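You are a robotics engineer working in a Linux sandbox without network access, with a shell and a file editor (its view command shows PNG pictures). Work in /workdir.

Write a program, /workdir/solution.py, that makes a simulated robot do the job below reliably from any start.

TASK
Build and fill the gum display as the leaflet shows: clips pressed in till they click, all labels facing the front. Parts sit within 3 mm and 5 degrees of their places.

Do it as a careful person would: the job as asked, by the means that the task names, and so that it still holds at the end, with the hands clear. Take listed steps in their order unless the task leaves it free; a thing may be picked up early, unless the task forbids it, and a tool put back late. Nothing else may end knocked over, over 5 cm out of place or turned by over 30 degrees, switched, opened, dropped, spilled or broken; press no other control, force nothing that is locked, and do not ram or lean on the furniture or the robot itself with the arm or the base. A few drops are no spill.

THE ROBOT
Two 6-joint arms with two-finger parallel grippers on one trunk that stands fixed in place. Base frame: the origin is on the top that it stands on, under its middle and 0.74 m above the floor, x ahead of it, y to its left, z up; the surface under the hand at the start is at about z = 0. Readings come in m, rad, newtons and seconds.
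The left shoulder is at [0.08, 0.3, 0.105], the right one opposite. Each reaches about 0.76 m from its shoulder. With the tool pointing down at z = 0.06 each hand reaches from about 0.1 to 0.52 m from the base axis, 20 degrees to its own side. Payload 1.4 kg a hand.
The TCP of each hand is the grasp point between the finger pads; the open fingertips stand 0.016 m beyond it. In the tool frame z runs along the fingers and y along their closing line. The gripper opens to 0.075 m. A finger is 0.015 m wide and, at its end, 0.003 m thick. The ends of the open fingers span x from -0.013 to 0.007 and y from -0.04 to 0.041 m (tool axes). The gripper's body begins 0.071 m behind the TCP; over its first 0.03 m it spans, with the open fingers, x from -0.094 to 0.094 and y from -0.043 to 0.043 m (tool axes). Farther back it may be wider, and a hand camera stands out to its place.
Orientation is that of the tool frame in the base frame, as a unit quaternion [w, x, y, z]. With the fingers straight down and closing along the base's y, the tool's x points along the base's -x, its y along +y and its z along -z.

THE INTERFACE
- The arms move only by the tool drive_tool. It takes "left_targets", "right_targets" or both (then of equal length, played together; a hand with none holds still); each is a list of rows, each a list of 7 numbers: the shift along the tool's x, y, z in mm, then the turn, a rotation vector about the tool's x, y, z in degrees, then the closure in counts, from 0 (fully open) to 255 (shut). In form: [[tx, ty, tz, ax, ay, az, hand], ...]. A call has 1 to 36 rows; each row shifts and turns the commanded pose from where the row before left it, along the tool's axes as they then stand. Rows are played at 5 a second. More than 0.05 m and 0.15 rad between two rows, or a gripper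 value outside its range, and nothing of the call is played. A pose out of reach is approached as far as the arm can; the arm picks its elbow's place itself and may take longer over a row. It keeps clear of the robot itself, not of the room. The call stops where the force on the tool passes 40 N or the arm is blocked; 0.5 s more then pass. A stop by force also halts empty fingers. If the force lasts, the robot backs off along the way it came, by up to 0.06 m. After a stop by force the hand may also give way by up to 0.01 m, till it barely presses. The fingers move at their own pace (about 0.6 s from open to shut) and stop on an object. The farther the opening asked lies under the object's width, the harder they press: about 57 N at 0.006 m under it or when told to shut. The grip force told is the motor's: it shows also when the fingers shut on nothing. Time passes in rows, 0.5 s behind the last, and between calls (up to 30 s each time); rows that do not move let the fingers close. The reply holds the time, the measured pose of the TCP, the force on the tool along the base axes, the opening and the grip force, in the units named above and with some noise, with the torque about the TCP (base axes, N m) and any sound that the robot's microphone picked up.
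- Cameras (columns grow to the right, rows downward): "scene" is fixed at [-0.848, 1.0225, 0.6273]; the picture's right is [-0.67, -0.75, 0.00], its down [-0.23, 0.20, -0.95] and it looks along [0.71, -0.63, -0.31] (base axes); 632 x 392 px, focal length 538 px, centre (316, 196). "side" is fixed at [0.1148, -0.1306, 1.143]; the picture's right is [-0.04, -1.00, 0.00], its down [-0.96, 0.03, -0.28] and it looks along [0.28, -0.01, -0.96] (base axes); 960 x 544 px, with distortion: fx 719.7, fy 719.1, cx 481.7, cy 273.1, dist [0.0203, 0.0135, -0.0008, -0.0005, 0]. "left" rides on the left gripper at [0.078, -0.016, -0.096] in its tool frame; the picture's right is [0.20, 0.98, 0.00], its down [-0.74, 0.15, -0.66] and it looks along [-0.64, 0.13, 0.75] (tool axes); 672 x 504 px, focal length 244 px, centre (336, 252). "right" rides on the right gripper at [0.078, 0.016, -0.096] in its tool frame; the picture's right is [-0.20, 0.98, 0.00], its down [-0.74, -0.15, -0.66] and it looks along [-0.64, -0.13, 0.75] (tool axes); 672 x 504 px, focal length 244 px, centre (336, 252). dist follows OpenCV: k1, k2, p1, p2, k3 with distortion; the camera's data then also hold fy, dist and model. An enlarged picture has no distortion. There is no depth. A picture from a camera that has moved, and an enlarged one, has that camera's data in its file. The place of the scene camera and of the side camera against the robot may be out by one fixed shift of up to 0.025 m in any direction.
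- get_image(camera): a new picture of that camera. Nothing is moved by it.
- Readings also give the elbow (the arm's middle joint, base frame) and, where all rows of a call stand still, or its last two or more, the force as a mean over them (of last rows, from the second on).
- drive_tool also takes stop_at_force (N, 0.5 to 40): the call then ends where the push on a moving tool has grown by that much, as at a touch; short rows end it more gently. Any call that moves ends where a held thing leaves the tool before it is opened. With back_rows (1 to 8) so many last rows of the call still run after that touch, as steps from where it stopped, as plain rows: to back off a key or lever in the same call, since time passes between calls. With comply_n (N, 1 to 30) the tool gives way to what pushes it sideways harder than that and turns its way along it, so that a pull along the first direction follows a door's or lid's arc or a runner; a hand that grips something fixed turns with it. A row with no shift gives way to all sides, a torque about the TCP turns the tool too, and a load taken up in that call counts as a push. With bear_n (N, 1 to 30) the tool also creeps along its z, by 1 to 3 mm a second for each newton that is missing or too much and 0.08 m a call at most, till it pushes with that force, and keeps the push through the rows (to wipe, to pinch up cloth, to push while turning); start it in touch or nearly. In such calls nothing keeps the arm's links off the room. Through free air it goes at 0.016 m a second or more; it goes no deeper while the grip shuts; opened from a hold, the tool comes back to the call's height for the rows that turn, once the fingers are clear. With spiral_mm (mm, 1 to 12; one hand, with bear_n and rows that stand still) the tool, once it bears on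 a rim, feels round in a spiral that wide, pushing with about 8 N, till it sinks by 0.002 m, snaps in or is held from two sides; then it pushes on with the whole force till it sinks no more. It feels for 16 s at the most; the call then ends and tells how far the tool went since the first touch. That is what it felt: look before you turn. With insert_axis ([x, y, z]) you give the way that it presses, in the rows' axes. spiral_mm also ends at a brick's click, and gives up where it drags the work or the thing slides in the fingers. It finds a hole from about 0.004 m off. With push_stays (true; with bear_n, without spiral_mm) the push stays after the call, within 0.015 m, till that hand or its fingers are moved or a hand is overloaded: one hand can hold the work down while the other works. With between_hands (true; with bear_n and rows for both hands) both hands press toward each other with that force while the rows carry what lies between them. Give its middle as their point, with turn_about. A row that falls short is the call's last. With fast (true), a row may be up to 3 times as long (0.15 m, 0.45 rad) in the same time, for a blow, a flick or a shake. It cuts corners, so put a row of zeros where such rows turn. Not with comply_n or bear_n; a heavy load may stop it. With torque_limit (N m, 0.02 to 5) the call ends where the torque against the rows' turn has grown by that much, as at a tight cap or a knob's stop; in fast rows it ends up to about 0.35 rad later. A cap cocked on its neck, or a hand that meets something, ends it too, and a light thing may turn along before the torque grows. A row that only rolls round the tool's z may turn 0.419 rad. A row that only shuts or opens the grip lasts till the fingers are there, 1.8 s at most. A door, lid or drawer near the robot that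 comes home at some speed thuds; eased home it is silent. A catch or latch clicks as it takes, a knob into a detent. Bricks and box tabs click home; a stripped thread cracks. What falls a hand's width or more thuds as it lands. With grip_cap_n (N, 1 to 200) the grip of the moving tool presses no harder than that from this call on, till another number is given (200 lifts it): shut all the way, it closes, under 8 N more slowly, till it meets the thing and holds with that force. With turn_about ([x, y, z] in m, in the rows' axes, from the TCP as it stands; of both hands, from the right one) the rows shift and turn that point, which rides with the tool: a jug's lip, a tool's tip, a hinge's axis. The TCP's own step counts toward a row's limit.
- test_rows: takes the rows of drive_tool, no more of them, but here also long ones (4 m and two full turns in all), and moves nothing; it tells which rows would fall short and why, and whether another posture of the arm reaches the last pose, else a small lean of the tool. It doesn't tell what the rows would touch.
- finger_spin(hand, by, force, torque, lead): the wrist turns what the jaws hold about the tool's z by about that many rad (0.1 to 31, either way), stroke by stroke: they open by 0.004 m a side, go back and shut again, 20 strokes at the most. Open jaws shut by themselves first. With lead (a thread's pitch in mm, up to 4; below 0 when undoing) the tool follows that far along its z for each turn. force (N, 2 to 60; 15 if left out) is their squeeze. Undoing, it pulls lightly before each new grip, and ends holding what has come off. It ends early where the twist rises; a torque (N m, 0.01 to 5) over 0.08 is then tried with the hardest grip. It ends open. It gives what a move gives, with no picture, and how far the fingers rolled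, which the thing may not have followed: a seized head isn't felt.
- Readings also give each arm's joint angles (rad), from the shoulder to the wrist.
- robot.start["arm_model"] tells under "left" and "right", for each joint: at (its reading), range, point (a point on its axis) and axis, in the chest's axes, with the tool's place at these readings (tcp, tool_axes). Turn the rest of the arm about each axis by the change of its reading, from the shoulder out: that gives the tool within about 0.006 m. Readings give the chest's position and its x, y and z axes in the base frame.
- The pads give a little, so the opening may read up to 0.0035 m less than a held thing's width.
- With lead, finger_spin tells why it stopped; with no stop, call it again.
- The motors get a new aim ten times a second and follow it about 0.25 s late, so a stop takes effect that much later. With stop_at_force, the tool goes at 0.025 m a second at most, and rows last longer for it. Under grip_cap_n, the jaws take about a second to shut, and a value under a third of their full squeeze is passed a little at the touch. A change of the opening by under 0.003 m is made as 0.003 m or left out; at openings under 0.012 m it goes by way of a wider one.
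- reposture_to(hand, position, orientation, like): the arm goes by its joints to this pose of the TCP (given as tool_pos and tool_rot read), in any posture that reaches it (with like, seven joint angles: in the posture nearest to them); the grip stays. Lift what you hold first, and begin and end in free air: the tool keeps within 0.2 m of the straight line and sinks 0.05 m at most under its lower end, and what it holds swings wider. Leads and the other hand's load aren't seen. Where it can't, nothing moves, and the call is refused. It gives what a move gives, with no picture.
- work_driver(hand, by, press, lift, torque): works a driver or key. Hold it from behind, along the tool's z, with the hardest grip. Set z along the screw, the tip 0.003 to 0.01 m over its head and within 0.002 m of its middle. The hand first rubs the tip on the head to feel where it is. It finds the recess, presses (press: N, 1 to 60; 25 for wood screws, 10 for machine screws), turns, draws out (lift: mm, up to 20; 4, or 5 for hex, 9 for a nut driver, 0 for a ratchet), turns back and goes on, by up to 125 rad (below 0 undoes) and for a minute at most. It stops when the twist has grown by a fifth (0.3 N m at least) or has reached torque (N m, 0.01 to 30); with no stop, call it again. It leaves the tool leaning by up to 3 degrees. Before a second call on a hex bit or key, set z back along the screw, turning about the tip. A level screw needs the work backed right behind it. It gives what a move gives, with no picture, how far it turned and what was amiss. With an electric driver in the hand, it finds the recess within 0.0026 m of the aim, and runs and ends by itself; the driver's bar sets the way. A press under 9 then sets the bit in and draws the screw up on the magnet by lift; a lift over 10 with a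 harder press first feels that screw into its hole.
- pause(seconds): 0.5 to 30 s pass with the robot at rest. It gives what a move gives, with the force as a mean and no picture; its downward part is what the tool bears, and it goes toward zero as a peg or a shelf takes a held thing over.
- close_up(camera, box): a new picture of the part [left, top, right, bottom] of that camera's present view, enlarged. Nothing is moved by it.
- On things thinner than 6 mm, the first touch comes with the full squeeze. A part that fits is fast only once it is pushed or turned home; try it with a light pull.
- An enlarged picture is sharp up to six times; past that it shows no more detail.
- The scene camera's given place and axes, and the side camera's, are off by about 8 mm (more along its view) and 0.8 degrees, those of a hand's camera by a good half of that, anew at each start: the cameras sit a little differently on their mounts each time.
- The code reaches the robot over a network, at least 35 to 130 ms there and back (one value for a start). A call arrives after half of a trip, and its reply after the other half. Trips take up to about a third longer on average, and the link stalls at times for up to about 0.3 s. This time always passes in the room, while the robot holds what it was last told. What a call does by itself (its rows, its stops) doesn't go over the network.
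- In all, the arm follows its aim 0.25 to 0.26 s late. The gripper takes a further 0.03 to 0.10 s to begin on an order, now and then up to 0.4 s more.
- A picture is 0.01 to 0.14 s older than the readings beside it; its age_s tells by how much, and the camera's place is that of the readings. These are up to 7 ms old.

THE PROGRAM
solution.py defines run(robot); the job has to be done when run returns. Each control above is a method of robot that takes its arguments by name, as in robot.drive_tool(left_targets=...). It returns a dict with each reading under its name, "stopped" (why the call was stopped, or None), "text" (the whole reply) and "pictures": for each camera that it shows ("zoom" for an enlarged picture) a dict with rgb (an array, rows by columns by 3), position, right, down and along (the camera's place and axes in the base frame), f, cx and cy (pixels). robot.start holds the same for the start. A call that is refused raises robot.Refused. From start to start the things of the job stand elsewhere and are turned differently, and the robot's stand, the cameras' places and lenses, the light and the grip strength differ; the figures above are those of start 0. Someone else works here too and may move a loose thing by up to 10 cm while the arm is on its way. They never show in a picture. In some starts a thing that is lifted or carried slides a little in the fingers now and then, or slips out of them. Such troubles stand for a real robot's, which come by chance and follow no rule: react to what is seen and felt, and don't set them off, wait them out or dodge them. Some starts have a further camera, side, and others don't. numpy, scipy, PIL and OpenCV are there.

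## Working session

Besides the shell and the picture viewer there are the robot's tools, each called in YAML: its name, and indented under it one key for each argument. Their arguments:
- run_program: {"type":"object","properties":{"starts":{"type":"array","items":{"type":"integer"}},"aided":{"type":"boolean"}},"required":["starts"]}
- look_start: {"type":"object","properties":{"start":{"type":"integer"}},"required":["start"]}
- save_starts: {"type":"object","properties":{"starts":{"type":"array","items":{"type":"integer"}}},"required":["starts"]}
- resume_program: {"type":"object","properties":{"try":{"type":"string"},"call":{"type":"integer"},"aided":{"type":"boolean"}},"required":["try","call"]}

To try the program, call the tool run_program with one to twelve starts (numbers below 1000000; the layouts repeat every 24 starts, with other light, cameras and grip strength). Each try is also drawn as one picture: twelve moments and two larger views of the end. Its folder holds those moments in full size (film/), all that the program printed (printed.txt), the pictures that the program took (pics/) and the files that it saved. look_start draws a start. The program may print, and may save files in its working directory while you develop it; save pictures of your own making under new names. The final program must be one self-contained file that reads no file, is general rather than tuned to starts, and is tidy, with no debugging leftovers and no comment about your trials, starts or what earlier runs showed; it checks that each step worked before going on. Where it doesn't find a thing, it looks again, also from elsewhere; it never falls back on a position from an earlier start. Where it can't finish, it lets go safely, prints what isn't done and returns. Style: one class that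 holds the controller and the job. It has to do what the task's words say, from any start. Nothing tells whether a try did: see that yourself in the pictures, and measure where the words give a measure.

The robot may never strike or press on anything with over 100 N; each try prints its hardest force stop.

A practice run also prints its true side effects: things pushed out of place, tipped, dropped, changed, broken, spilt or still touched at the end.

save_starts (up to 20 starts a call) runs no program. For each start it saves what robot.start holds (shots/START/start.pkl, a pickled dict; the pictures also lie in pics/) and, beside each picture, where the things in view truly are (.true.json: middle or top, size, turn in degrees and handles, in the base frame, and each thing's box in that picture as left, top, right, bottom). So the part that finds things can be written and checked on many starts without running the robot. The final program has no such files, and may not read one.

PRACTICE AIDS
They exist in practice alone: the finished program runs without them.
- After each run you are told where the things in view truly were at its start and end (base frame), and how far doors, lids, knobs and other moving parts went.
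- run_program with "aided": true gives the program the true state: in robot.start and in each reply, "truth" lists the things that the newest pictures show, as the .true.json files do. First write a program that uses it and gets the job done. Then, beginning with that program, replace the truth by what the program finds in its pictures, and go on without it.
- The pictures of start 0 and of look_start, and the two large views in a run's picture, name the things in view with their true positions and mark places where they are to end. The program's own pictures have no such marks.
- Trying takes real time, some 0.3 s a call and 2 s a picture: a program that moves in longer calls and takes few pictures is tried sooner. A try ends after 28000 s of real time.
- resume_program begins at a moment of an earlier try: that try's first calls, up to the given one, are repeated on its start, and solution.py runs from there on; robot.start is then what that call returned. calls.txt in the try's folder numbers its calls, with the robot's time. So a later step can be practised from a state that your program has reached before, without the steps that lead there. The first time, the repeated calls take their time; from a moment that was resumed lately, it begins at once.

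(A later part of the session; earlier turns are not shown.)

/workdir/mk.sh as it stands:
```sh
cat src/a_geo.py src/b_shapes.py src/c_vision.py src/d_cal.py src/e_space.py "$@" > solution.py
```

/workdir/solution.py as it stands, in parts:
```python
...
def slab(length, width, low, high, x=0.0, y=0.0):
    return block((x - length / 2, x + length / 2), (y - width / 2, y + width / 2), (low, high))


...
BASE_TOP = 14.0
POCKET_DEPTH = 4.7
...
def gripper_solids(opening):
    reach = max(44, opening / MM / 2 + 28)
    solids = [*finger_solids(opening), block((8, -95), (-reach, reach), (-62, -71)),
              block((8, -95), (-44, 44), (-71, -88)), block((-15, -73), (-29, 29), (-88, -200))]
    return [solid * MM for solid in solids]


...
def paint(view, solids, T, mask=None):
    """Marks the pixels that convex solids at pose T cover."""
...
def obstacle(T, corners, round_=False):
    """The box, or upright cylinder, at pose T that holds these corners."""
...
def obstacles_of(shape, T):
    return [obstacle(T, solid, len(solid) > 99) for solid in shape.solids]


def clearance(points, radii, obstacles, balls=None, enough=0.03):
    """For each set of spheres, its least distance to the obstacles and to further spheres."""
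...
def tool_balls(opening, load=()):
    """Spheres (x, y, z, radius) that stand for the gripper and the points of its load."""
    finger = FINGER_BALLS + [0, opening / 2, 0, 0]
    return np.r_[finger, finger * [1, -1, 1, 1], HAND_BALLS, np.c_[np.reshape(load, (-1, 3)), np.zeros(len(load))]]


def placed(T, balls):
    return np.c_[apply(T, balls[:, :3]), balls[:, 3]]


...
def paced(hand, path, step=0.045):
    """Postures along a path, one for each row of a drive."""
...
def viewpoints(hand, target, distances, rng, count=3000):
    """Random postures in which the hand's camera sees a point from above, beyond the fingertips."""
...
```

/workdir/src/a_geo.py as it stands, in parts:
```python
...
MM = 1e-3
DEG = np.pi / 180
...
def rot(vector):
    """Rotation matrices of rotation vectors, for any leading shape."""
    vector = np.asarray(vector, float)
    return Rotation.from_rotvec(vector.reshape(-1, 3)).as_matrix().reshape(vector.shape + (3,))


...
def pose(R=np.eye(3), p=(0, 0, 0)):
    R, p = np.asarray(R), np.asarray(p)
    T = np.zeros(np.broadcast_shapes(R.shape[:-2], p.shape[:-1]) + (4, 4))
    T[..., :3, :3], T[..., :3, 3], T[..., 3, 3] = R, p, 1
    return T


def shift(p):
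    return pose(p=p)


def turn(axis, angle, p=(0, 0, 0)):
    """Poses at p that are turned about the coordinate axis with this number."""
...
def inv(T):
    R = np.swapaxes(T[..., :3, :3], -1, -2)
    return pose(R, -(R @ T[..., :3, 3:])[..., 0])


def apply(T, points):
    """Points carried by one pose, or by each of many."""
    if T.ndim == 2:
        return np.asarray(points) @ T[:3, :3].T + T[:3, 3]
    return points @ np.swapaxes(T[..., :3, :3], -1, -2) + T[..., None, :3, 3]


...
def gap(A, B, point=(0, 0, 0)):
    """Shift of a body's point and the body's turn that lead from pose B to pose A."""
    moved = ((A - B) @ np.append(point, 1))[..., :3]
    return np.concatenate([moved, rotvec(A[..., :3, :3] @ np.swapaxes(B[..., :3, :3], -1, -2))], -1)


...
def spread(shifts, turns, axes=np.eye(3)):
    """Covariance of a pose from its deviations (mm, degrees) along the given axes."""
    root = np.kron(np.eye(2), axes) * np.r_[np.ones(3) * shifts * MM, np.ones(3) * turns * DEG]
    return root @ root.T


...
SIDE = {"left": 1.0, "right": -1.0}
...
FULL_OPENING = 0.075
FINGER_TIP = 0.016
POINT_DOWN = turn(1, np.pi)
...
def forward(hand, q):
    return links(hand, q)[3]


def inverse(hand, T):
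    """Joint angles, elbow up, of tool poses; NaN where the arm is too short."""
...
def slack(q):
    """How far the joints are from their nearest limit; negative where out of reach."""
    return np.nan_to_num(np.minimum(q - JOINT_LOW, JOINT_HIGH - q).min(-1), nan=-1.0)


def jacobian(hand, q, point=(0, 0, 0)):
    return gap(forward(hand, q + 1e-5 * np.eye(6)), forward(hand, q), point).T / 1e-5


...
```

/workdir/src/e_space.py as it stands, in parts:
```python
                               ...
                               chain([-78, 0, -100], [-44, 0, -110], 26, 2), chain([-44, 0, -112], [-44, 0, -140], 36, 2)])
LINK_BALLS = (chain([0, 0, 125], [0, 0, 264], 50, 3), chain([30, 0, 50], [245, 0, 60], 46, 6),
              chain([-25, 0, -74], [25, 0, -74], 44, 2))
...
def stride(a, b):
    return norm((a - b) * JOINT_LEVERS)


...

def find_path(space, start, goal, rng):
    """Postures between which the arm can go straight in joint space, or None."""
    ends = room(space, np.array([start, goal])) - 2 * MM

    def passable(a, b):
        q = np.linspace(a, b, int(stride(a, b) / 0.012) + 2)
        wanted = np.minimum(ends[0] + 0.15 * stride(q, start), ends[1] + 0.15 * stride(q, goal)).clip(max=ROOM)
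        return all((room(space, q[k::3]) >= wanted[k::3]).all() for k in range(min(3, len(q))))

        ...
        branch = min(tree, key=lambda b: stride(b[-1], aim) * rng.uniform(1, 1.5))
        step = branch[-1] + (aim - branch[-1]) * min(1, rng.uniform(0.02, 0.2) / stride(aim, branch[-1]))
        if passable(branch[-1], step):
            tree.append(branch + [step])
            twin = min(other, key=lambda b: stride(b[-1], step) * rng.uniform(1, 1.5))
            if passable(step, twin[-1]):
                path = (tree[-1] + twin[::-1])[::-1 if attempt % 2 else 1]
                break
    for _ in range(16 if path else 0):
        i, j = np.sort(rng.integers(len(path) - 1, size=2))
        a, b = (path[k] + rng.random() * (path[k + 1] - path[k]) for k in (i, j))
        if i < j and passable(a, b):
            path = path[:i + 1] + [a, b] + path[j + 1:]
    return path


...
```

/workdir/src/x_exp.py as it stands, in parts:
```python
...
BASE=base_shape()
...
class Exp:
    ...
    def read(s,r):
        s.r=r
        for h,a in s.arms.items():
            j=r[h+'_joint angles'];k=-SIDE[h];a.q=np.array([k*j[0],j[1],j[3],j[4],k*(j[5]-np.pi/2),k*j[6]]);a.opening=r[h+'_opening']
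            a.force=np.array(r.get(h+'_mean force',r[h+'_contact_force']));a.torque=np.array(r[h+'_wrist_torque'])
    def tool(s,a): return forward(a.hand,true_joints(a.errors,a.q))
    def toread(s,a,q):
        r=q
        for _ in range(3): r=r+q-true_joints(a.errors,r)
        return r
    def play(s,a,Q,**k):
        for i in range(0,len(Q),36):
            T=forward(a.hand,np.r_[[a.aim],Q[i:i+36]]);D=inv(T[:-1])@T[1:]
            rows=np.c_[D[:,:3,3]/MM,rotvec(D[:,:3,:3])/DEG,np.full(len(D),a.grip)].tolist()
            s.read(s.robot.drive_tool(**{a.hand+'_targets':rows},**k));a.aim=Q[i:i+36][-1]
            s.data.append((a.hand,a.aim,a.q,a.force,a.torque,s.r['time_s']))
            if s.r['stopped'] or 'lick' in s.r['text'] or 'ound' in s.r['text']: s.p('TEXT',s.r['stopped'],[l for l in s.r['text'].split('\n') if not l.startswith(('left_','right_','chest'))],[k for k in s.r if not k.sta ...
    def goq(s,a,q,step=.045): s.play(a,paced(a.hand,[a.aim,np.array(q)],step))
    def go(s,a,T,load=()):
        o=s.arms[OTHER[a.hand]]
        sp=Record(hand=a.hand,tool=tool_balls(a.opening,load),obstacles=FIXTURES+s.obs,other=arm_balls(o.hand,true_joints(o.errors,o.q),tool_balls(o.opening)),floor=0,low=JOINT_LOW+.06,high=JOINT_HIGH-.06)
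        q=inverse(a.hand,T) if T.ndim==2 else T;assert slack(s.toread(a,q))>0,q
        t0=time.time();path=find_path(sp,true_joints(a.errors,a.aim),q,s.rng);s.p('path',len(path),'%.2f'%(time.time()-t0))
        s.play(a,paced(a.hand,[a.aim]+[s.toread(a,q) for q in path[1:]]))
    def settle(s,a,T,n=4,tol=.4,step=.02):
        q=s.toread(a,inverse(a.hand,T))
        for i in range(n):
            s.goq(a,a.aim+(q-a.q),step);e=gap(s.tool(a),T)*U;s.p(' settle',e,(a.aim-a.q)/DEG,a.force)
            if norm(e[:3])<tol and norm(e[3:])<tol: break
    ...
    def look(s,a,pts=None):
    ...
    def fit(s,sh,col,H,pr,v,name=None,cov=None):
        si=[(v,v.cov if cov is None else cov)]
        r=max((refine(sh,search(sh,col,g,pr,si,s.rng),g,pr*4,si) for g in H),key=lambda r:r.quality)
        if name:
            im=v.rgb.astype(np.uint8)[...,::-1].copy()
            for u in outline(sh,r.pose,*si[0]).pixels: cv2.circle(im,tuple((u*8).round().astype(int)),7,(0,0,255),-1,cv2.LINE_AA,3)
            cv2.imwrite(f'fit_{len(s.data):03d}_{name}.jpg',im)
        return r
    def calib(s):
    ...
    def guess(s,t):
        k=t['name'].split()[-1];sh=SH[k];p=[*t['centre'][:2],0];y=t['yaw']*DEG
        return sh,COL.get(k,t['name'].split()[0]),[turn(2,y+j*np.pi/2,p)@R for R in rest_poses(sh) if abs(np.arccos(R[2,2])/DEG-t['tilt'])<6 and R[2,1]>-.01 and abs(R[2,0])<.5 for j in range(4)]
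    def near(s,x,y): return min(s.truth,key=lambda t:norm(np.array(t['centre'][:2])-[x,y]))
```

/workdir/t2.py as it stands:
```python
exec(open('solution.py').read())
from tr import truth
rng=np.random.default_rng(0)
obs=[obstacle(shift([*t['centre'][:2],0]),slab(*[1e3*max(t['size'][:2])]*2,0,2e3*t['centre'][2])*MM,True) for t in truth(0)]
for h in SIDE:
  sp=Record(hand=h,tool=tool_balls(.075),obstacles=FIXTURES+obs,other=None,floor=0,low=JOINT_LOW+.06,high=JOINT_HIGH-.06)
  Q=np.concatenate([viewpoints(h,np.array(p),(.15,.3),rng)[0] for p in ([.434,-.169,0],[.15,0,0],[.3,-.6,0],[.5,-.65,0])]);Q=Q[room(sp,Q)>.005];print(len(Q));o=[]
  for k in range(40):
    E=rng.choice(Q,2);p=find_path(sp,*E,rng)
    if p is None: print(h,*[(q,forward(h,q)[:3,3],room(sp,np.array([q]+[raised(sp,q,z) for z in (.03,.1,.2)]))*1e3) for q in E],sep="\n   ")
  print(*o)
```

run_program:
  starts: [0]
  aided: true

```text
start 0: the program crashed; ended at 31 s after 18 calls; force stops 0; side effects: none; picture: runs/010_start0/film.png
truly, at the start (base frame, m): display base middle [0.434, -0.169, 0.019], turned -76.0 degrees; mint gum pot middle [0.428, -0.362, 0.038], turned -100.0 degrees; mint gum pot middle [0.33, -0.359, 0.038], turned 28.0 degrees; strawberry gum pot middle [0.18, -0.268, 0.038], turned -176.0 degrees; strawberry gum pot middle [0.64, -0.39, 0.038], turned 76.0 degrees; lemon gum pot middle [0.516, -0.637, 0.038], turned -28.0 degrees; lemon gum pot middle [0.493, -0.428, 0.038], turned -91.0 degrees; header sign middle [0.428, -0.541, 0.089], turned -173.0 degrees; lane divider middle [0.381, -0.003, 0.02], turned -83.0 degrees; lane divider middle [0.293, 0.087, 0.02], turned -83.0 degrees; lane divider middle [0.254, 0.359, 0.005], turned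 113.0 degrees; lane divider middle [0.471, 0.106, 0.005], turned -139.0 degrees; front rail middle [0.409, 0.254, 0.013], turned 18.0 degrees; pusher middle [0.153, -0.065, 0.012], turned -103.0 degrees; mint price ticket middle [0.419, -0.467, 0.004], turned -167.0 degrees; pusher middle [0.232, 0.023, 0.012], turned 86.0 degrees
truly, at the end (base frame, m): display base middle [0.434, -0.169, 0.019], turned -76.0 degrees; mint gum pot middle [0.428, -0.362, 0.038], turned -100.0 degrees; mint gum pot middle [0.33, -0.359, 0.038], turned 28.0 degrees; strawberry gum pot middle [0.18, -0.268, 0.038], turned -176.0 degrees; strawberry gum pot middle [0.64, -0.39, 0.038], turned 76.0 degrees; lemon gum pot middle [0.516, -0.637, 0.038], turned -28.0 degrees; lemon gum pot middle [0.493, -0.428, 0.038], turned -91.0 degrees; header sign middle [0.428, -0.541, 0.089], turned -173.0 degrees; lane divider middle [0.381, -0.003, 0.02], turned -83.0 degrees; lane divider middle [0.293, 0.087, 0.02], turned -83.0 degrees; lane divider middle [0.254, 0.359, 0.005], turned 113.0 degrees; lane divider middle [0.471, 0.106, 0.005], turned -139.0 degrees; front rail middle [0.409, 0.254, 0.013], turned 18.0 degrees; pusher middle [0.153, -0.065, 0.012], turned -103.0 degrees; mint price ticket middle [0.419, -0.467, 0.004], turned -167.0 degrees; pusher middle [0.232, 0.023, 0.012], turned 86.0 degrees
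Traceback (most recent call last):
  File "solution.py", line 963, in run
    s=Exp(robot);s.calib();a=s.arms['right']
                 ~~~~~~~^^
  File "solution.py", line 953, in calib
    s.go(a,q);v=s.look(a,apply(s.B,BASE.corners));J=jacobian(h,v.q,apply(inv(v.tool),s.B[:3,3]))
    ~~~~^^^^^
  File "solution.py", line 911, in go
    t0=time.time();path=find_path(sp,true_joints(a.errors,a.aim),q,s.rng);s.p('path',len(path),'%.2f'%(time.time()-t0))
                                                                                     ~~~^^^^^^
TypeError: object of type 'NoneType' has no len()
```

```bash
cd /workdir && cat runs/010_start0/log.txt | grep -v '^path' | sed 's/  */ /g' | cut -c1-700
```

```text
right 0.8594456946111235 [-1.71 -0.3 -3.29 0.09 0.25 0.13]
105
base 0.8713798695601467 [ 8.01 1.78 8.36 -0.99 -3.08 2.71]
base 0.8935582018474486 [-3.03 -2.38 -4.4 -0.3 1.54 -1.05]
base 0.8996022091151421 [-5.37 -0.46 -3.31 0.06 1.21 0.2 ]
base 0.8714340572885458 [-0.63 0.4 -1.5 -0.08 -0.19 0.48]
base 0.8854580462628724 [ 1.83 -2.13 -0.6 0.14 -0.06 -0.25]
left 0.8176863606810029 [-5.68 1.24 5.97 0.1 0.12 0.24]
42
base 0.8733260248370867 [ 2.59 1.68 -3.51 0.34 -0.65 -3.04]
```

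```bash
cd /workdir && sed -i 's/chain(\[0, 0, 125\], \[0, 0, 264\], 50, 3)/chain([0, 0, 140], [0, 0, 264], 50, 3)/' src/e_space.py; sh mk.sh src/x_exp.py src/x1.py; sed -i 's/range(40)/range(150)/' t2.py; python t2.py | sed 's/array//g' | head -24
```

```text
670
left
   (([-1.3 , -0.89,  2.54,  0.5 , -0.2 , -1.51]), ([0.12, 0.04, 0.17]), ([ 8.9 , 10.11, 15.43, 30.  ]))
   (([-0.64, -0.17,  1.98,  1.38,  0.91,  0.66]), ([0.14, 0.1 , 0.17]), ([30., 30., 30., 30.]))
left
   (([-0.75, -0.84,  2.39,  0.91,  0.36, -0.56]), ([0.13, 0.12, 0.15]), ([10.85, 12.82, 20.21, 30.  ]))
   (([-1.2 ,  0.88,  0.93,  0.83, -0.41,  1.67]), ([ 0.37, -0.2 ,  0.09]), ([23.32, 30.  , 30.  , 30.  ]))
left
   (([-1.76,  0.68,  1.39,  1.3 , -0.69,  1.09]), ([ 0.12, -0.09,  0.08]), ([ 9.  ,  8.99, 30.  , 29.38]))
   (([-1.19, -0.86,  2.56,  0.54, -0.08, -1.57]), ([0.13, 0.05, 0.15]), ([10.13, 11.19, 16.24, 30.  ]))
left
   (([-0.73, -0.9 ,  2.73,  0.33,  0.47, -1.13]), ([0.15, 0.07, 0.14]), ([ 8.32,  8.58, 11.6 , 22.4 ]))
   (([-0.89,  0.61,  1.28,  0.8 , -0.23, -1.87]), ([ 0.4 , -0.12,  0.09]), ([15.43, 30.  , 30.  , 30.  ]))
left
   (([-1.91, -1.07,  2.78,  0.58, -0.92, -1.87]), ([0.09, 0.07, 0.13]), ([ 5.01,  5.15,  7.03, 16.12]))
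   (([-0.84, -0.53,  2.55,  0.31,  0.24, -1.58]), ([0.2 , 0.02, 0.13]), ([30.  , 29.42, 30.  , 30.  ]))
left
   (([-2.21, -0.6 ,  2.67,  0.57, -0.77,  0.99]), ([0.07, 0.08, 0.1 ]), ([26.  , 23.68, 23.95, 30.  ]))
   (([-1.76, -0.85,  2.93,  0.13, -0.93, -1.97]), ([0.12, 0.04, 0.1 ]), ([ 5.22,  8.6 ,  8.93, 15.37]))
left
   (([-1.76, -0.85,  2.93,  0.13, -0.93, -1.97]), ([0.12, 0.04, 0.1 ]), ([ 5.22,  8.6 ,  8.93, 15.37]))
   (([-0.81, -0.81,  2.85,  0.35,  0.29, -1.23]), ([0.14, 0.08, 0.06]), ([ 9.68, 10.97, 11.78, 19.74]))

1301
```

```bash
cd /workdir && python - <<'E'
s=open('src/e_space.py').read()
s=s.replace("def find_path(space, start, goal, rng):","def find_path(space, start, goal, rng, growth=0.15):")
s=s.replace("ends[0] + 0.15 * stride(q, start), ends[1] + 0.15 * stride(q, goal)","ends[0] + growth * stride(q, start), ends[1] + growth * stride(q, goal)")
s=s.replace("""    for _ in range(16 if path else 0):
""","""    if not path:
        return find_path(space, start, goal, rng, growth / 4) if growth > 0.02 else None
    for _ in range(16):
""")
open('src/e_space.py','w').write(s)
E
sh mk.sh src/x_exp.py src/x1.py; python t2.py | sed 's/array//g' | head -24
```

```text
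670

1271
```

run_program:
  starts: [0]
  aided: true

```text
start 0: the program ran to its end; ended at 121 s after 91 calls; force stops 0; side effects: none; picture: runs/011_start0/film.png
truly, at the start (base frame, m): display base middle [0.434, -0.169, 0.019], turned -76.0 degrees; mint gum pot middle [0.428, -0.362, 0.038], turned -100.0 degrees; mint gum pot middle [0.33, -0.359, 0.038], turned 28.0 degrees; strawberry gum pot middle [0.18, -0.268, 0.038], turned -176.0 degrees; strawberry gum pot middle [0.64, -0.39, 0.038], turned 76.0 degrees; lemon gum pot middle [0.516, -0.637, 0.038], turned -28.0 degrees; lemon gum pot middle [0.493, -0.428, 0.038], turned -91.0 degrees; header sign middle [0.428, -0.541, 0.089], turned -173.0 degrees; lane divider middle [0.381, -0.003, 0.02], turned -83.0 degrees; lane divider middle [0.293, 0.087, 0.02], turned -83.0 degrees; lane divider middle [0.254, 0.359, 0.005], turned 113.0 degrees; lane divider middle [0.471, 0.106, 0.005], turned -139.0 degrees; front rail middle [0.409, 0.254, 0.013], turned 18.0 degrees; pusher middle [0.153, -0.065, 0.012], turned -103.0 degrees; mint price ticket middle [0.419, -0.467, 0.004], turned -167.0 degrees; pusher middle [0.232, 0.023, 0.012], turned 86.0 degrees
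truly, at the end (base frame, m): display base middle [0.434, -0.169, 0.019], turned -76.0 degrees; mint gum pot middle [0.428, -0.362, 0.038], turned -100.0 degrees; mint gum pot middle [0.33, -0.359, 0.038], turned 28.0 degrees; strawberry gum pot middle [0.18, -0.268, 0.038], turned -176.0 degrees; strawberry gum pot middle [0.64, -0.39, 0.038], turned 76.0 degrees; lemon gum pot middle [0.516, -0.637, 0.038], turned -28.0 degrees; lemon gum pot middle [0.493, -0.428, 0.038], turned -91.0 degrees; header sign middle [0.428, -0.541, 0.089], turned -173.0 degrees; lane divider middle [0.381, -0.003, 0.02], turned -83.0 degrees; lane divider middle [0.293, 0.087, 0.02], turned -83.0 degrees; lane divider middle [0.254, 0.359, 0.005], turned 113.0 degrees; lane divider middle [0.471, 0.106, 0.005], turned -139.0 degrees; front rail middle [0.409, 0.254, 0.013], turned 18.0 degrees; pusher middle [0.153, -0.065, 0.012], turned -103.0 degrees; mint price ticket middle [0.419, -0.467, 0.004], turned -167.0 degrees; pusher middle [0.232, 0.023, 0.012], turned 86.0 degrees
CAL 15
```

```bash
cd /workdir && cat runs/011_start0/log.txt | grep -v '^path' | sed 's/  */ /g' | cut -c1-700 | tail -n +10
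```

```text
base 0.8751161639118761 [ 3.8 0.65 -3.65 0.34 -0.55 -3.08]
base 0.8805381897555655 [ 2.1 -3.34 0.35 0.01 0.3 0.12]
base 0.8677026369131496 [2.6 5.34 7.96 0.21 0.35 0.8 ]
base 0.8886433007226793 [ 1.92 4.33 -0.5 -0.3 0.65 1.09]
base 0.8848761611794387 [ 1.12 -0.13 1.32 -0.13 -0.02 -0.09]
base err [-4.46 -9.32 0. 0. 0. -0.97] [-0.59 -0.41 0.54 -0.83 0.11 -1.48 0.36 0.22 0.11 0.05 -0.02 0.03 -0.06 1.09 -0.13 1.57 0.5 1.7 -0.47 -0.49] [-0.73 -0.03 0.04 1.16 0.33 1.16 0.34 -0.39 0.16 0.04 -0. 0. 0.09 0.07 -1.25 -0.72 0.25 -0.73 0.26 0.18]
grip 0 0.0 44.1 1.3 s
 settle [ 0.25 -0.58 -1.6 -0.01 0.16 0.11] [ 0.25 0.03 0.29 -0.12 -0.03 0.12] [ 3.7 -1.7 1.4]
 settle [-0.34 -0.22 -1.61 -0.01 0.16 0.23] [ 0.26 -0.16 0.06 0.14 -0.02 0.36] [ 1.4 -0.5 -0.4]
 settle [-1.03 0.73 -0.99 -0.03 0.33 0.23] [ 0.04 -0.35 -0.05 0.1 -0.01 0.36] [-1.7 -1.6 -3.5]
 settle [-0.53 0.49 -0.27 0.01 0.05 -0.06] [-0.07 -0.3 -0.16 0.13 -0. 0.2 ] [ 0.4 -0.3 0.6]
 settle [-0.65 -0.37 -0.22 -0. 0.1 -0.29] [ 0.05 -0.26 -0.28 0.1 0.01 0.03] [-1.9 0.1 -2.9]
 settle [-0.47 0.07 -0.27 0.01 0.05 -0.18] [ 0.06 -0.22 -0.39 0.12 0.02 -0.14] [-0.9 0.5 -1. ]
 settle [ 3.18 0.73 3.44 0.04 -0.75 -0. ] [-0.04 0.14 0.24 -0.11 -0.03 -0.25] [0.2 0. 2.4]
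 settle [-0.36 -0.13 -0.07 -0.03 -0.18 -0.12] [-0.03 0.38 0. 0.05 -0.07 -0.36] [-0.1 0.5 1.4]
 settle [-2.19 -0.06 -1.76 -0.07 0.68 0.4 ] [-0.14 -0. -0.18 -0.07 -0.06 -0.07] [-3.6 -1.3 1. ]
 settle [-0.63 0.09 -0.65 -0.09 0.34 0.23] [-0.25 -0.27 -0.12 -0.2 -0.11 0.05] [-2.4 -0.5 -0.9]
 settle [-0.09 -0.09 -0.74 -0.07 0.22 -0.12] [-0.24 -0.54 -0.07 -0.21 -0.15 -0.06] [ 0.9 -0.2 -0.7]
 settle [ 1.12 -0.06 0.93 0.17 -0.39 -0. ] [-0.11 -0.3 -0.02 -0.1 -0.03 0.06] [ 1.1 0.8 -0.7]
down 3 [ 2.62 0.12 7.68 0.22 -0.84 -0. ] [-0.11 -0.01 0.2 -0.15 -0.03 0.06] [0.3 0.9 0.7] [-0.02 0.04 -0.01]
down 6 [ 2.6 -0.1 5.3 0.24 -0.95 -0.06] [-0.06 0.17 0.19 -0.21 -0.03 0.06] [-0.7 0.4 0.7] [ 0. 0.03 -0.03]
down 9 [ 2.79 -0.08 2.32 0.23 -0.89 -0.06] [-0.06 0.08 0.28 -0.27 -0.03 0.06] [0. 1. 0.9] [-0.03 0.02 -0.06]
down 12 [ 3.24 -0.03 1.09 0.24 -1.01 -0.06] [-0.06 0.29 0.54 -0.62 -0.03 0.06] [ 0.2 -0.4 4.2] [ 0.02 0. -0.05]
down 15 [ 2.54 -0.11 0.72 0.23 -0.89 -0.06] [-0.06 0.61 0.85 -1.37 -0.03 0.06] [1.7 0.6 5.6] [-0.09 0.03 -0.03]
down 18 [ 2.93 -0.06 0.44 0.24 -0.95 -0.06] [-0.06 0.89 1.27 -2.01 -0.03 0.06] [1.7 1. 8.7] [-0.05 0.05 -0.02]
down 21 [ 3.41 -0.01 0.36 0.25 -1.06 -0.06] [-0.06 1.24 1.67 -2.65 -0.03 0.06] [-0.6 1.4 11.1] [-0.06 0.11 -0.01]
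down 24 [ 3.47 -0.43 0.36 0.25 -1.06 -0.17] [ 0.06 1.6 2.08 -3.41 -0.03 0.06] [ 0.3 0.4 13.2] [-0.07 0.12 0.01]
down 27 [ 2.77 -0.51 -0.01 0.24 -0.95 -0.17] [ 0.06 1.96 2.36 -4.17 -0.03 0.06] [ 0.8 0.8 16.9] [-0.09 0.1 -0.02]
down 30 [ 3.01 -0.49 -0.05 0.24 -1.01 -0.17] [ 0.06 2.34 2.74 -4.88 -0.03 0.06] [ 0.6 -0.5 18.9] [-0.07 0.13 0. ]
down 33 [ 2.83 -0.51 -0.44 0.23 -0.89 -0.18] [ 0.06 2.61 3.12 -5.64 -0.03 0.06] [ 0.4 1.1 21.1] [-0.1 0.22 -0.02]
down 36 [ 2.96 -0.49 -0.71 0.24 -0.95 -0.17] [ 0.06 3.01 3.44 -6.29 -0.03 0.06] [ 0. 0.4 25.1] [-0.06 0.22 -0.06]
pause [ 2.96 -0.49 -0.71 0.24 -0.95 -0.17] [ 0.06 3.01 3.44 -6.29 -0.03 0.06] [ 1.16 0.45 24.26] [-0.1 0.33 0. ]
up [ 0.18 -0.38 17.74 0.15 -0.16 -0.06] [-0.06 -0.4 -0.26 0. -0.03 0.06] [ 0.6 0.2 -3.4]
TEXT stopped in row 8 (right hand): the force on the tool changed by as much as was asked; the commanded pose now lies on the row's line, as far along as the tool got ['time_s: 81.3', "right joints allow a turn about the tool's z of: [2.094, -2.269]", "stopped in row 8 (right hand): the force on the tool changed by as much as was asked; the commanded pose now lies on the row's line, as far along as the tool got"] ['stopped', 'text', 'time_s', "right joints allow a turn about the tool's z of", 'chest position', 'chest axes', 'stopped in row 8 (right hand)', 'truth', 'pictures']
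guard [ 2.5 -0.3 1.09 0.32 -0.65 -0.06] [ 0.06 2.23 3.09 -5.45 0.09 0.18] [0.3 0.3 0.4] 81.3
up [ 0.8 -1.07 17.17 0.2 -0.62 -0.4 ] [ 0.17 -0.11 -0.6 0.52 -0.03 -0.05] [ 0.4 1.2 -2.9]
bear [ 2.43 -0.06 -0.56 0.15 -1.13 -0.23] [-0.11 -0.43 -1.14 1.89 -0.14 -0.17] [-0.86 -0.4 15.35] 2.6000000000000085 time_s: 85.7
left_tool_pos: [0.1273, 0.5655, 0.2593]
left_tool_rot: [0.197, -0.569, 0.781, 0.165]
left_contact_force: [-0.5, 0.7, 0.2]
left_mean force: [0.18, -0.01, 0.12]
left_wrist_torque: [0.01, 0.02, 0.0]
left_opening: 0.075
left_grip_force: 0.1
left_joint angles: [-1.311, -0.176, 0.0, 1.471, 1.
up [ 3.32 -0.8 0.96 0.22 -0.84 -0.4 ] [ 0.17 -2. -2.66 4.7 -0.03 -0.05] [1.6 1. 3.7]
up [ 2.47 -0.03 25.81 0.17 -0.39 -0.18] [-0.06 -2.1 -3.76 5.43 -0.03 -0.05] [-0.6 -0.9 -2.2]
 settle [-1.23 -2.26 -3.39 -0.22 -0.17 0.33] [ 0.58 -2.44 -4.24 6.44 0.38 0.21] [ 0.7 0.4 -1.9]
 settle [-0.56 -0.69 -0.14 -0.19 -0.13 0.35] [ 0.53 -2.23 -4.44 6.37 0.34 0.58] [-1. -4.1 -2.7]
 settle [ 0.23 1.4 2.36 0.24 -0.04 0.05] [ 0.48 -2.14 -4.01 6.06 0.41 0.54] [2.1 1. 1.1]
 settle [ 0.5 0.66 1.43 0.24 -0.04 -0.06] [ 0.55 -2.04 -3.81 5.99 0.49 0.5 ] [-0.3 -1. 1.9]
 settle [ 0.69 0.38 0.19 0.09 0.05 -0.12] [ 0.67 -2.17 -3.67 6.03 0.56 0.46] [ 0.3 -0.6 0.4]
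 settle [ 0.01 1. 0.71 0.23 0.03 -0.05] [ 0.61 -2.19 -3.53 6.07 0.64 0.31] [-0.8 -0.1 0.4]
 settle [ 1.78 1.92 -0.43 0.09 -0.3 -0.23] [ 0.56 -2.86 -3.28 6.7 0.31 0.16] [-0.8 0.5 2. ]
 settle [ 0.32 -0.08 -2.28 -0.35 0.09 -0.23] [ 0.51 -3.53 -3.21 6.92 0.1 -0.05] [ 0.4 3.4 -0.5]
 settle [-0.7 -0.05 0.04 -0.14 -0.06 0.19] [ 0.35 -3.45 -3.25 6.8 0. 0.03] [ 1.1 1.5 -0.4]
 settle [ 0.11 -0.72 -0.47 -0.31 -0.06 0.24] [ 0.41 -3.49 -3.3 6.68 -0.04 0.39] [-1.2 -0.7 -0.1]
 settle [-0.01 -0.81 -0.41 -0.08 0.22 0.12] [ 0.64 -3.41 -3.34 6.51 0.27 0.64] [-1.2 1.3 -4. ]
 settle [-0.52 0.29 -0.23 0.09 0.02 -0.16] [ 0.48 -3.45 -3.38 6.62 0.17 0.32] [0.6 0.4 0.6]
down 3 [-0.19 0.9 7.57 0.4 -0.14 -0.16] [ 0.48 -3.08 -3.12 6.34 0.17 0.32] [-0.3 -0.6 1.5] [-0.02 0.03 0.02]
down 6 [-0.29 0.72 4.24 0.34 -0.11 -0.16] [ 0.48 -3.22 -3.1 6.4 0.17 0.32] [ 0.9 -0.9 0.4] [-0.06 0.04 0.02]
down 9 [ 0.27 1.09 3.26 0.43 -0.22 -0.32] [ 0.48 -3.11 -2.74 6.05 0.05 0.2 ] [-0.1 -1.1 4.2] [-0.01 0.05 0.04]
down 12 [ 0.14 0.84 2.84 0.43 -0.22 -0.32] [ 0.48 -2.71 -2.39 5.29 0.05 0.2 ] [-3.5 -2.9 5.8] [0.01 0.1 0.11]
down 15 [ 0.46 0.35 2.28 0.27 -0.53 -0.39] [ 0.36 -2.4 -2.1 4.7 -0.35 0.2 ] [-3.9 -4.7 11. ] [0. 0.14 0.09]
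down 18 [ 0.56 0.09 2.35 0.19 -0.83 -0.51] [ 0.19 -1.97 -1.77 3.98 -0.75 0.09] [-6.7 -6.1 15. ] [-0.03 0.21 0.1 ]
down 21 [ 0.57 0.52 2.11 0.13 -1.45 -0.48] [-0.21 -1.63 -1.61 3.71 -1.43 0.03] [-10.3 -7.8 19. ] [-0.07 0.28 0.13]
down 24 [-0.11 -0.25 1.13 -0.06 -1.69 -0.41] [-0.44 -1.17 -1.51 3.1 -1.78 0.03] [-12.4 -8.4 21.4] [-0.07 0.3 0.18]
pause [-0.15 -0.32 1.09 -0.02 -1.65 -0.51] [-0.44 -1.17 -1.51 3.1 -1.78 -0.08] [-11.43 -8.67 21.31] [-0.24 0.37 0.12]
up [-2.04 -2.93 14.55 -0.89 -0.34 -0.37] [-0.04 -3.3 -4.13 6.48 -0.86 0.03] [ 0.2 -0.4 -4. ]
TEXT stopped in row 7 (right hand): the force on the tool changed by as much as was asked; the commanded pose now lies on the row's line, as far along as the tool got ['time_s: 114.7', "right joints allow a turn about the tool's z of: [3.84, -0.349]", "stopped in row 7 (right hand): the force on the tool changed by as much as was asked; the commanded pose now lies on the row's line, as far along as the tool got"] ['stopped', 'text', 'time_s', "right joints allow a turn about the tool's z of", 'chest position', 'chest axes', 'stopped in row 7 (right hand)', 'truth', 'pictures']
guard [ 0.12 2.21 2.94 0.18 -0.5 -0.31] [ 0.08 -0.36 0.54 -0.1 -0.46 0.03] [-1.3 0.1 0.6] 114.7
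up [-1.85 -0.73 38.5 -0.05 0.47 0.09] [ 0.59 -0.27 -0.18 -0.11 0.63 0.49] [-1.4 -2. -2.5]
bear [-2.1 1.8 1.28 0.27 -0.76 0.19] [-0.32 -3.87 -4.22 8.4 -0.58 0.2 ] [-6.18 -4.22 12.66] 2.5999999999999943 time_s: 119.1
left_tool_pos: [0.1273, 0.5654, 0.2592]
left_tool_rot: [0.197, -0.568, 0.782, 0.165]
left_contact_force: [-0.8, -0.3, 0.4]
left_mean force: [-0.1, 0.09, -0.16]
left_wrist_torque: [-0.01, 0.0, 0.0]
left_opening: 0.075
left_grip_force: 0.0
left_joint angles: [-1.309, -0.176, 0.0, 1.471, 
up [-1.3 -0.48 22.22 -0.12 0.95 -0.07] [ 0.88 -2.5 -2.36 4.02 1.03 0.43] [ 0.2 0.6 -3.1]
up [-0.18 0.73 52.76 0.11 1.02 -0.01] [ 1.11 -1.99 -2.5 3.82 1.32 0.6 ] [-0.6 -0.6 -3.4]
{'stopped': None, 'text': 'right hand would fall short: row 2 (row 2: joint 4 at its end (1 is at the shoulder); short by 0.664 m and 0.0 rad; no clear posture reaches the last pose from here)', 'right hand would fall short': 'row 2 (row 2: joint 4 at its end (1 is at the shoulder); short by 0.664 m and 0.0 rad; no clear posture reaches the last pose from here)', 'truth': [{'name': 'display base', 'centre': [0.434, -0.169, 0.019], 'size': [0.236, 0.212, 0.038], 'yaw': -76.0, 'tilt': 0, 'foot_top_z': [0.0, 0.038]}, {'name': 'mint gum pot', 'centre': [0.428, -0.362, 0.038], 'size': [0.046, 0.046, 0.076], 'yaw': -100.0, 'tilt': 0, 'foot_top_z': [0.0, 0.076]}, {'name': 'mint gum pot', 'centre': 
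```

```bash
cd /workdir
cat > src/f_grips.py <<'E'
# ---------------------------------------------------------------- ways to hold each kind of part

def pinches(close, inward, tips, tilts, width, opening, cost, seats=False, depth=0.0):
    """Tool poses in a part's frame that close along one axis and reach inward to the given points (mm)."""
    grips = []
    for tip, tilt, across in product(tips, tilts, (close, -close)):
        along = rot(close * tilt * DEG) @ inward
        corner = 0 if depth else 5.85 * abs(np.sin(tilt * DEG))
        T = pose(np.c_[np.cross(across, along), across, along], (tip - corner * inward) * MM)
        grips.append(Record(pose=T @ shift([0.85 * MM, 0, depth * MM - FINGER_TIP]), width=width * MM,
                            opening=opening * MM, cost=cost + 0.5 * (tilt / 45) ** 2, seats=seats))
    return grips


def fan(limit, step=15):
    return np.arange(-limit, limit + 1, step)


def flange_pinches(places, cost, blade=2.0):
    return [grip for side in (1, -1)
            for grip in pinches(Z, -side * Y, [(x, side * blade, 2.4) for x in places], fan(45), 4.8, 22, cost)]


def strip_grips(places, end):
    grips = pinches(Y, -Z, [(x, 0, 9) for x in (-12, 0, 12)], fan(50, 10), 2.6, 20, 0, True)
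    grips += pinches(Y, -Z, [(x, 0, 9) for x in (-end, end)], fan(60, 20), 2.6, 20, 0.3)
    return grips + flange_pinches(places, 0.5)


E
sed -i 's/^FINGER_TIP = 0.016/FINGER_TIP = 0.0157/' src/a_geo.py
cat > src/x2.py <<'E'
KP=np.array([80,80,80,10,10,10.])
def best(s,a,P,G,extra=0):
    T=np.array([g.pose for g in G]);c=np.array([g.cost for g in G])+extra
    for k,p in enumerate(P):
        W=p@T;sl=np.minimum(slack(inverse(a.hand,W)),slack(inverse(a.hand,shift(.04*Z)@W)));b=tool_balls(.02)
        c=c+99*(sl<.08)+99*((apply(W,b[:,:3])[...,2]-b[:,3]).min(1)<.001)
    s.p('best',c.min());return G[c.argmin()]
def line(s,a,T,step=.02,**k):
    q=s.toread(a,inverse(a.hand,T));s.play(a,paced(a.hand,[a.aim,q],step),**k)
def pick(s,a,t,G,goal=None):
    sh,col,H=s.guess(t);c=np.array(t['centre']);Q,st=viewpoints(a.hand,c,(.24,.28),s.rng);Q=Q[(forward(a.hand,Q)[:,2,3]>.12)&(st>.8)]
    s.go(a,Q[stride(Q,a.q).argmin()]);v=s.look(a,np.concatenate([apply(h,sh.corners) for h in H]));r=s.fit(sh,col,H,spread([7,7,4],[1,1,3]),v,'far')
    g=best(s,a,[r.pose]+([goal] if goal is not None else []),G);a.grip=255*(1-g.opening/.075)
    s.go(a,r.pose@g.pose@shift(-.035*Z));return take(s,a,sh,col,r.pose,g,spread(3,1))
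def take(s,a,sh,col,P,g,pr,giver=None):
    v=s.look(a,apply(P,sh.corners));cov=None
    if giver: cov=v.cov|cv2.dilate(paint(v,gripper_solids(giver.opening),s.tool(giver)),np.ones((15,15),np.uint8))
    r=s.fit(sh,col,[P]*2,pr,v,'pre',cov);s.p('pre',r.quality,gap(r.pose,P)*U,np.sqrt(np.diag(r.covariance))*U)
    T=r.pose@g.pose;line(s,a,T@shift(-.012*Z));s.settle(a,T,3,1.0);s.grip(a,0);s.p('closed',gap(s.tool(a),T)*U,a.force)
    if giver:
        s.grip(giver,.02);line(s,giver,s.tool(giver)@shift(-.04*Z));s.go(giver,np.array([.9*SIDE[giver.hand],-.2,1.5,1.3,0,0]))
    else: line(s,a,shift(.04*Z)@T)
    s.p('lifted',a.opening)
    P=s.tool(a)@inv(g.pose);v=s.look(a,apply(P,sh.corners));P=v.tool@inv(g.pose);r=s.fit(sh,col,[P]*2,spread([2,1,2],[2,4,1],v.tool[:3,:3]),v,'hand')
    H=inv(v.tool)@r.pose;s.p('inhand',r.quality,gap(H,inv(g.pose))*U,np.sqrt(np.diag(r.covariance))*U);return sh,col,H,g
def insert(s,a,sh,col,H,local):
    T=s.B@local@inv(H);s.go(a,shift(.05*Z)@T,apply(H,sh.corners));line(s,a,shift(.012*Z)@T);s.settle(a,shift(.010*Z)@T,1)
    v=s.look(a);cov=v.cov|cv2.dilate(paint(v,sh.solids,v.tool@H),np.ones((7,7),np.uint8));b=s.fit(BASE,'dark',[s.B],spread(3,.7),v,'base',cov);s.p('base',b.quality,gap(b.pose,s.B)*U,np.sqrt(np.diag(b.covariance))*U)
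    v=s.look(a,apply(v.tool@H,sh.corners));r=s.fit(sh,col,[v.tool@H],spread([1,.5,1],[1,2,.5],v.tool[:3,:3]),v,'hand2');s.p('inhand',r.quality,gap(inv(v.tool)@r.pose,H)*U);H=inv(v.tool)@r.pose
    W=b.pose@local;T=W@inv(H);s.settle(a,shift(.007*Z)@T,3,.5);s.settle(a,shift(.004*Z)@T,1);s.settle(a,shift(.001*Z)@T,1)
    q=s.toread(a,inverse(a.hand,T));J=jacobian(a.hand,q,H[:3,3])
    for F in (3,6,10,15,20,25,30):
        s.goq(a,q-F*J[2]/KP);s.p('press',F,gap(inv(W)@s.tool(a)@H,np.eye(4))*U,a.force,a.opening)
        if 'lick' in s.r['text']: break
    v=s.look(a,apply(v.tool@H,sh.corners));r=s.fit(sh,col,[v.tool@H],spread([1,.5,1],[1,2,.5],v.tool[:3,:3]),v,'pressed');s.p('inhand',r.quality,gap(inv(v.tool)@r.pose,H)*U)
    s.goq(a,q);s.grip(a,.018);line(s,a,T@shift(-.05*Z))
def handover(s,a,b,sh,col,H,G,goal):
    ga=placed(inv(H),tool_balls(.022));tb=tool_balls(.022);T=np.array([g.pose for g in G])
    cl=clearance(apply(T,tb[:,:3]),tb[:,3],[],ga);g=best(s,b,[goal],G,99*(cl<.004)-50*cl);s.p('hands apart',cl[[x is g for x in G]])
    P=pose(Rotation.random(5000,random_state=1).as_matrix(),s.rng.uniform([.27,-.06,.16],[.38,.06,.24],(5000,3)))
    qa,qb=inverse(a.hand,P@inv(H)),inverse(b.hand,P@g.pose);ok=(slack(qa)>.25)&(slack(qb)>.25)&(slack(inverse(b.hand,P@g.pose@shift(-.06*Z)))>.1)&((P@inv(H))[:,2,2]<-.2)&((P@g.pose)[:,2,2]<-.2)
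    k=np.where(ok,np.nan_to_num(stride(qa,a.q)+stride(qb,inverse(b.hand,goal@g.pose))),99).argmin();s.p('stations',ok.sum())
    s.go(a,qa[k],apply(H,sh.corners));P=s.tool(a)@H;b.grip=255*(1-g.opening/.075);s.obs+=obstacles_of(sh,P);s.go(b,P@g.pose@shift(-.06*Z));del s.obs[-len(sh.solids):]
    return take(s,b,sh,col,P,g,spread(4,1.5),a)
def run(robot):
    s=Exp(robot);s.calib();a=s.arms['right'];l=s.arms['left'];G=strip_grips((-45,-25,0,25,45),40);GS=[g for g in G if g.seats]
    s.obs=[o for o,t in zip(s.obs,s.truth) if 'pot' in t['name'] or 'sign' in t['name']]+[obstacle(np.eye(4),slab(2000,2000,-50,30)*MM)]
    z=BASE_TOP-POCKET_DEPTH
    L=turn(2,np.pi/2,np.array([99,10,z])*MM);sh,col,H,g=pick(s,a,s.near(.381,0),GS,s.B@L);insert(s,a,sh,col,H,L)
    L=turn(2,np.pi/2,np.array([33,10,z])*MM);sh,col,H,g=pick(s,l,s.near(.254,.359),flange_pinches((-40,40),0))
    sh,col,H,g=handover(s,l,a,sh,col,H,GS,s.B@L);insert(s,a,sh,col,H,L)
    s.go(a,np.array([0,-.2,1.5,1.5,-.6,1.9]));s.look(a,apply(s.B,BASE.corners))
    pickle.dump(s.data,open('data.pkl','wb'))
E
sed -i "s/and not l.startswith//; s/,\[k for k in s.r if not k.startswith(('left_','right_'))\])/,[k for k in s.r if not k.startswith(('left','right','chest'))])/; s/s.p('TEXT',s.r\['stopped'\],/s.p('TEXT',/" src/x_exp.py
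sh mk.sh src/f_grips.py src/x_exp.py src/x2.py; python -c "import solution"
```

```text
(no output)
```

run_program:
  starts: [0]
  aided: true

```text
start 0: the program ran to its end; ended at 132 s after 101 calls; force stops 0; side effects: none; picture: runs/012_start0/film.png
truly, at the start (base frame, m): display base middle [0.434, -0.169, 0.019], turned -76.0 degrees; mint gum pot middle [0.428, -0.362, 0.038], turned -100.0 degrees; mint gum pot middle [0.33, -0.359, 0.038], turned 28.0 degrees; strawberry gum pot middle [0.18, -0.268, 0.038], turned -176.0 degrees; strawberry gum pot middle [0.64, -0.39, 0.038], turned 76.0 degrees; lemon gum pot middle [0.516, -0.637, 0.038], turned -28.0 degrees; lemon gum pot middle [0.493, -0.428, 0.038], turned -91.0 degrees; header sign middle [0.428, -0.541, 0.089], turned -173.0 degrees; lane divider middle [0.381, -0.003, 0.02], turned -83.0 degrees; lane divider middle [0.293, 0.087, 0.02], turned -83.0 degrees; lane divider middle [0.254, 0.359, 0.005], turned 113.0 degrees; lane divider middle [0.471, 0.106, 0.005], turned -139.0 degrees; front rail middle [0.409, 0.254, 0.013], turned 18.0 degrees; pusher middle [0.153, -0.065, 0.012], turned -103.0 degrees; mint price ticket middle [0.419, -0.467, 0.004], turned -167.0 degrees; pusher middle [0.232, 0.023, 0.012], turned 86.0 degrees
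truly, at the end (base frame, m): display base middle [0.434, -0.169, 0.019], turned -76.0 degrees; mint gum pot middle [0.428, -0.362, 0.038], turned -100.0 degrees; mint gum pot middle [0.33, -0.359, 0.038], turned 28.0 degrees; strawberry gum pot middle [0.18, -0.268, 0.038], turned -176.0 degrees; strawberry gum pot middle [0.64, -0.39, 0.038], turned 76.0 degrees; lemon gum pot middle [0.516, -0.637, 0.038], turned -28.0 degrees; lemon gum pot middle [0.493, -0.428, 0.038], turned -91.0 degrees; header sign middle [0.428, -0.541, 0.089], turned -173.0 degrees; lane divider middle [0.468, -0.262, 0.029], turned -76.0 degrees; lane divider middle [0.293, 0.087, 0.02], turned -83.0 degrees; lane divider middle [0.452, -0.198, 0.029], turned 104.0 degrees; lane divider middle [0.471, 0.106, 0.005], turned -139.0 degrees; front rail middle [0.409, 0.254, 0.013], turned 18.0 degrees; pusher middle [0.153, -0.065, 0.012], turned -103.0 degrees; mint price ticket middle [0.419, -0.467, 0.004], turned -167.0 degrees; pusher middle [0.232, 0.023, 0.012], turned 86.0 degrees
```

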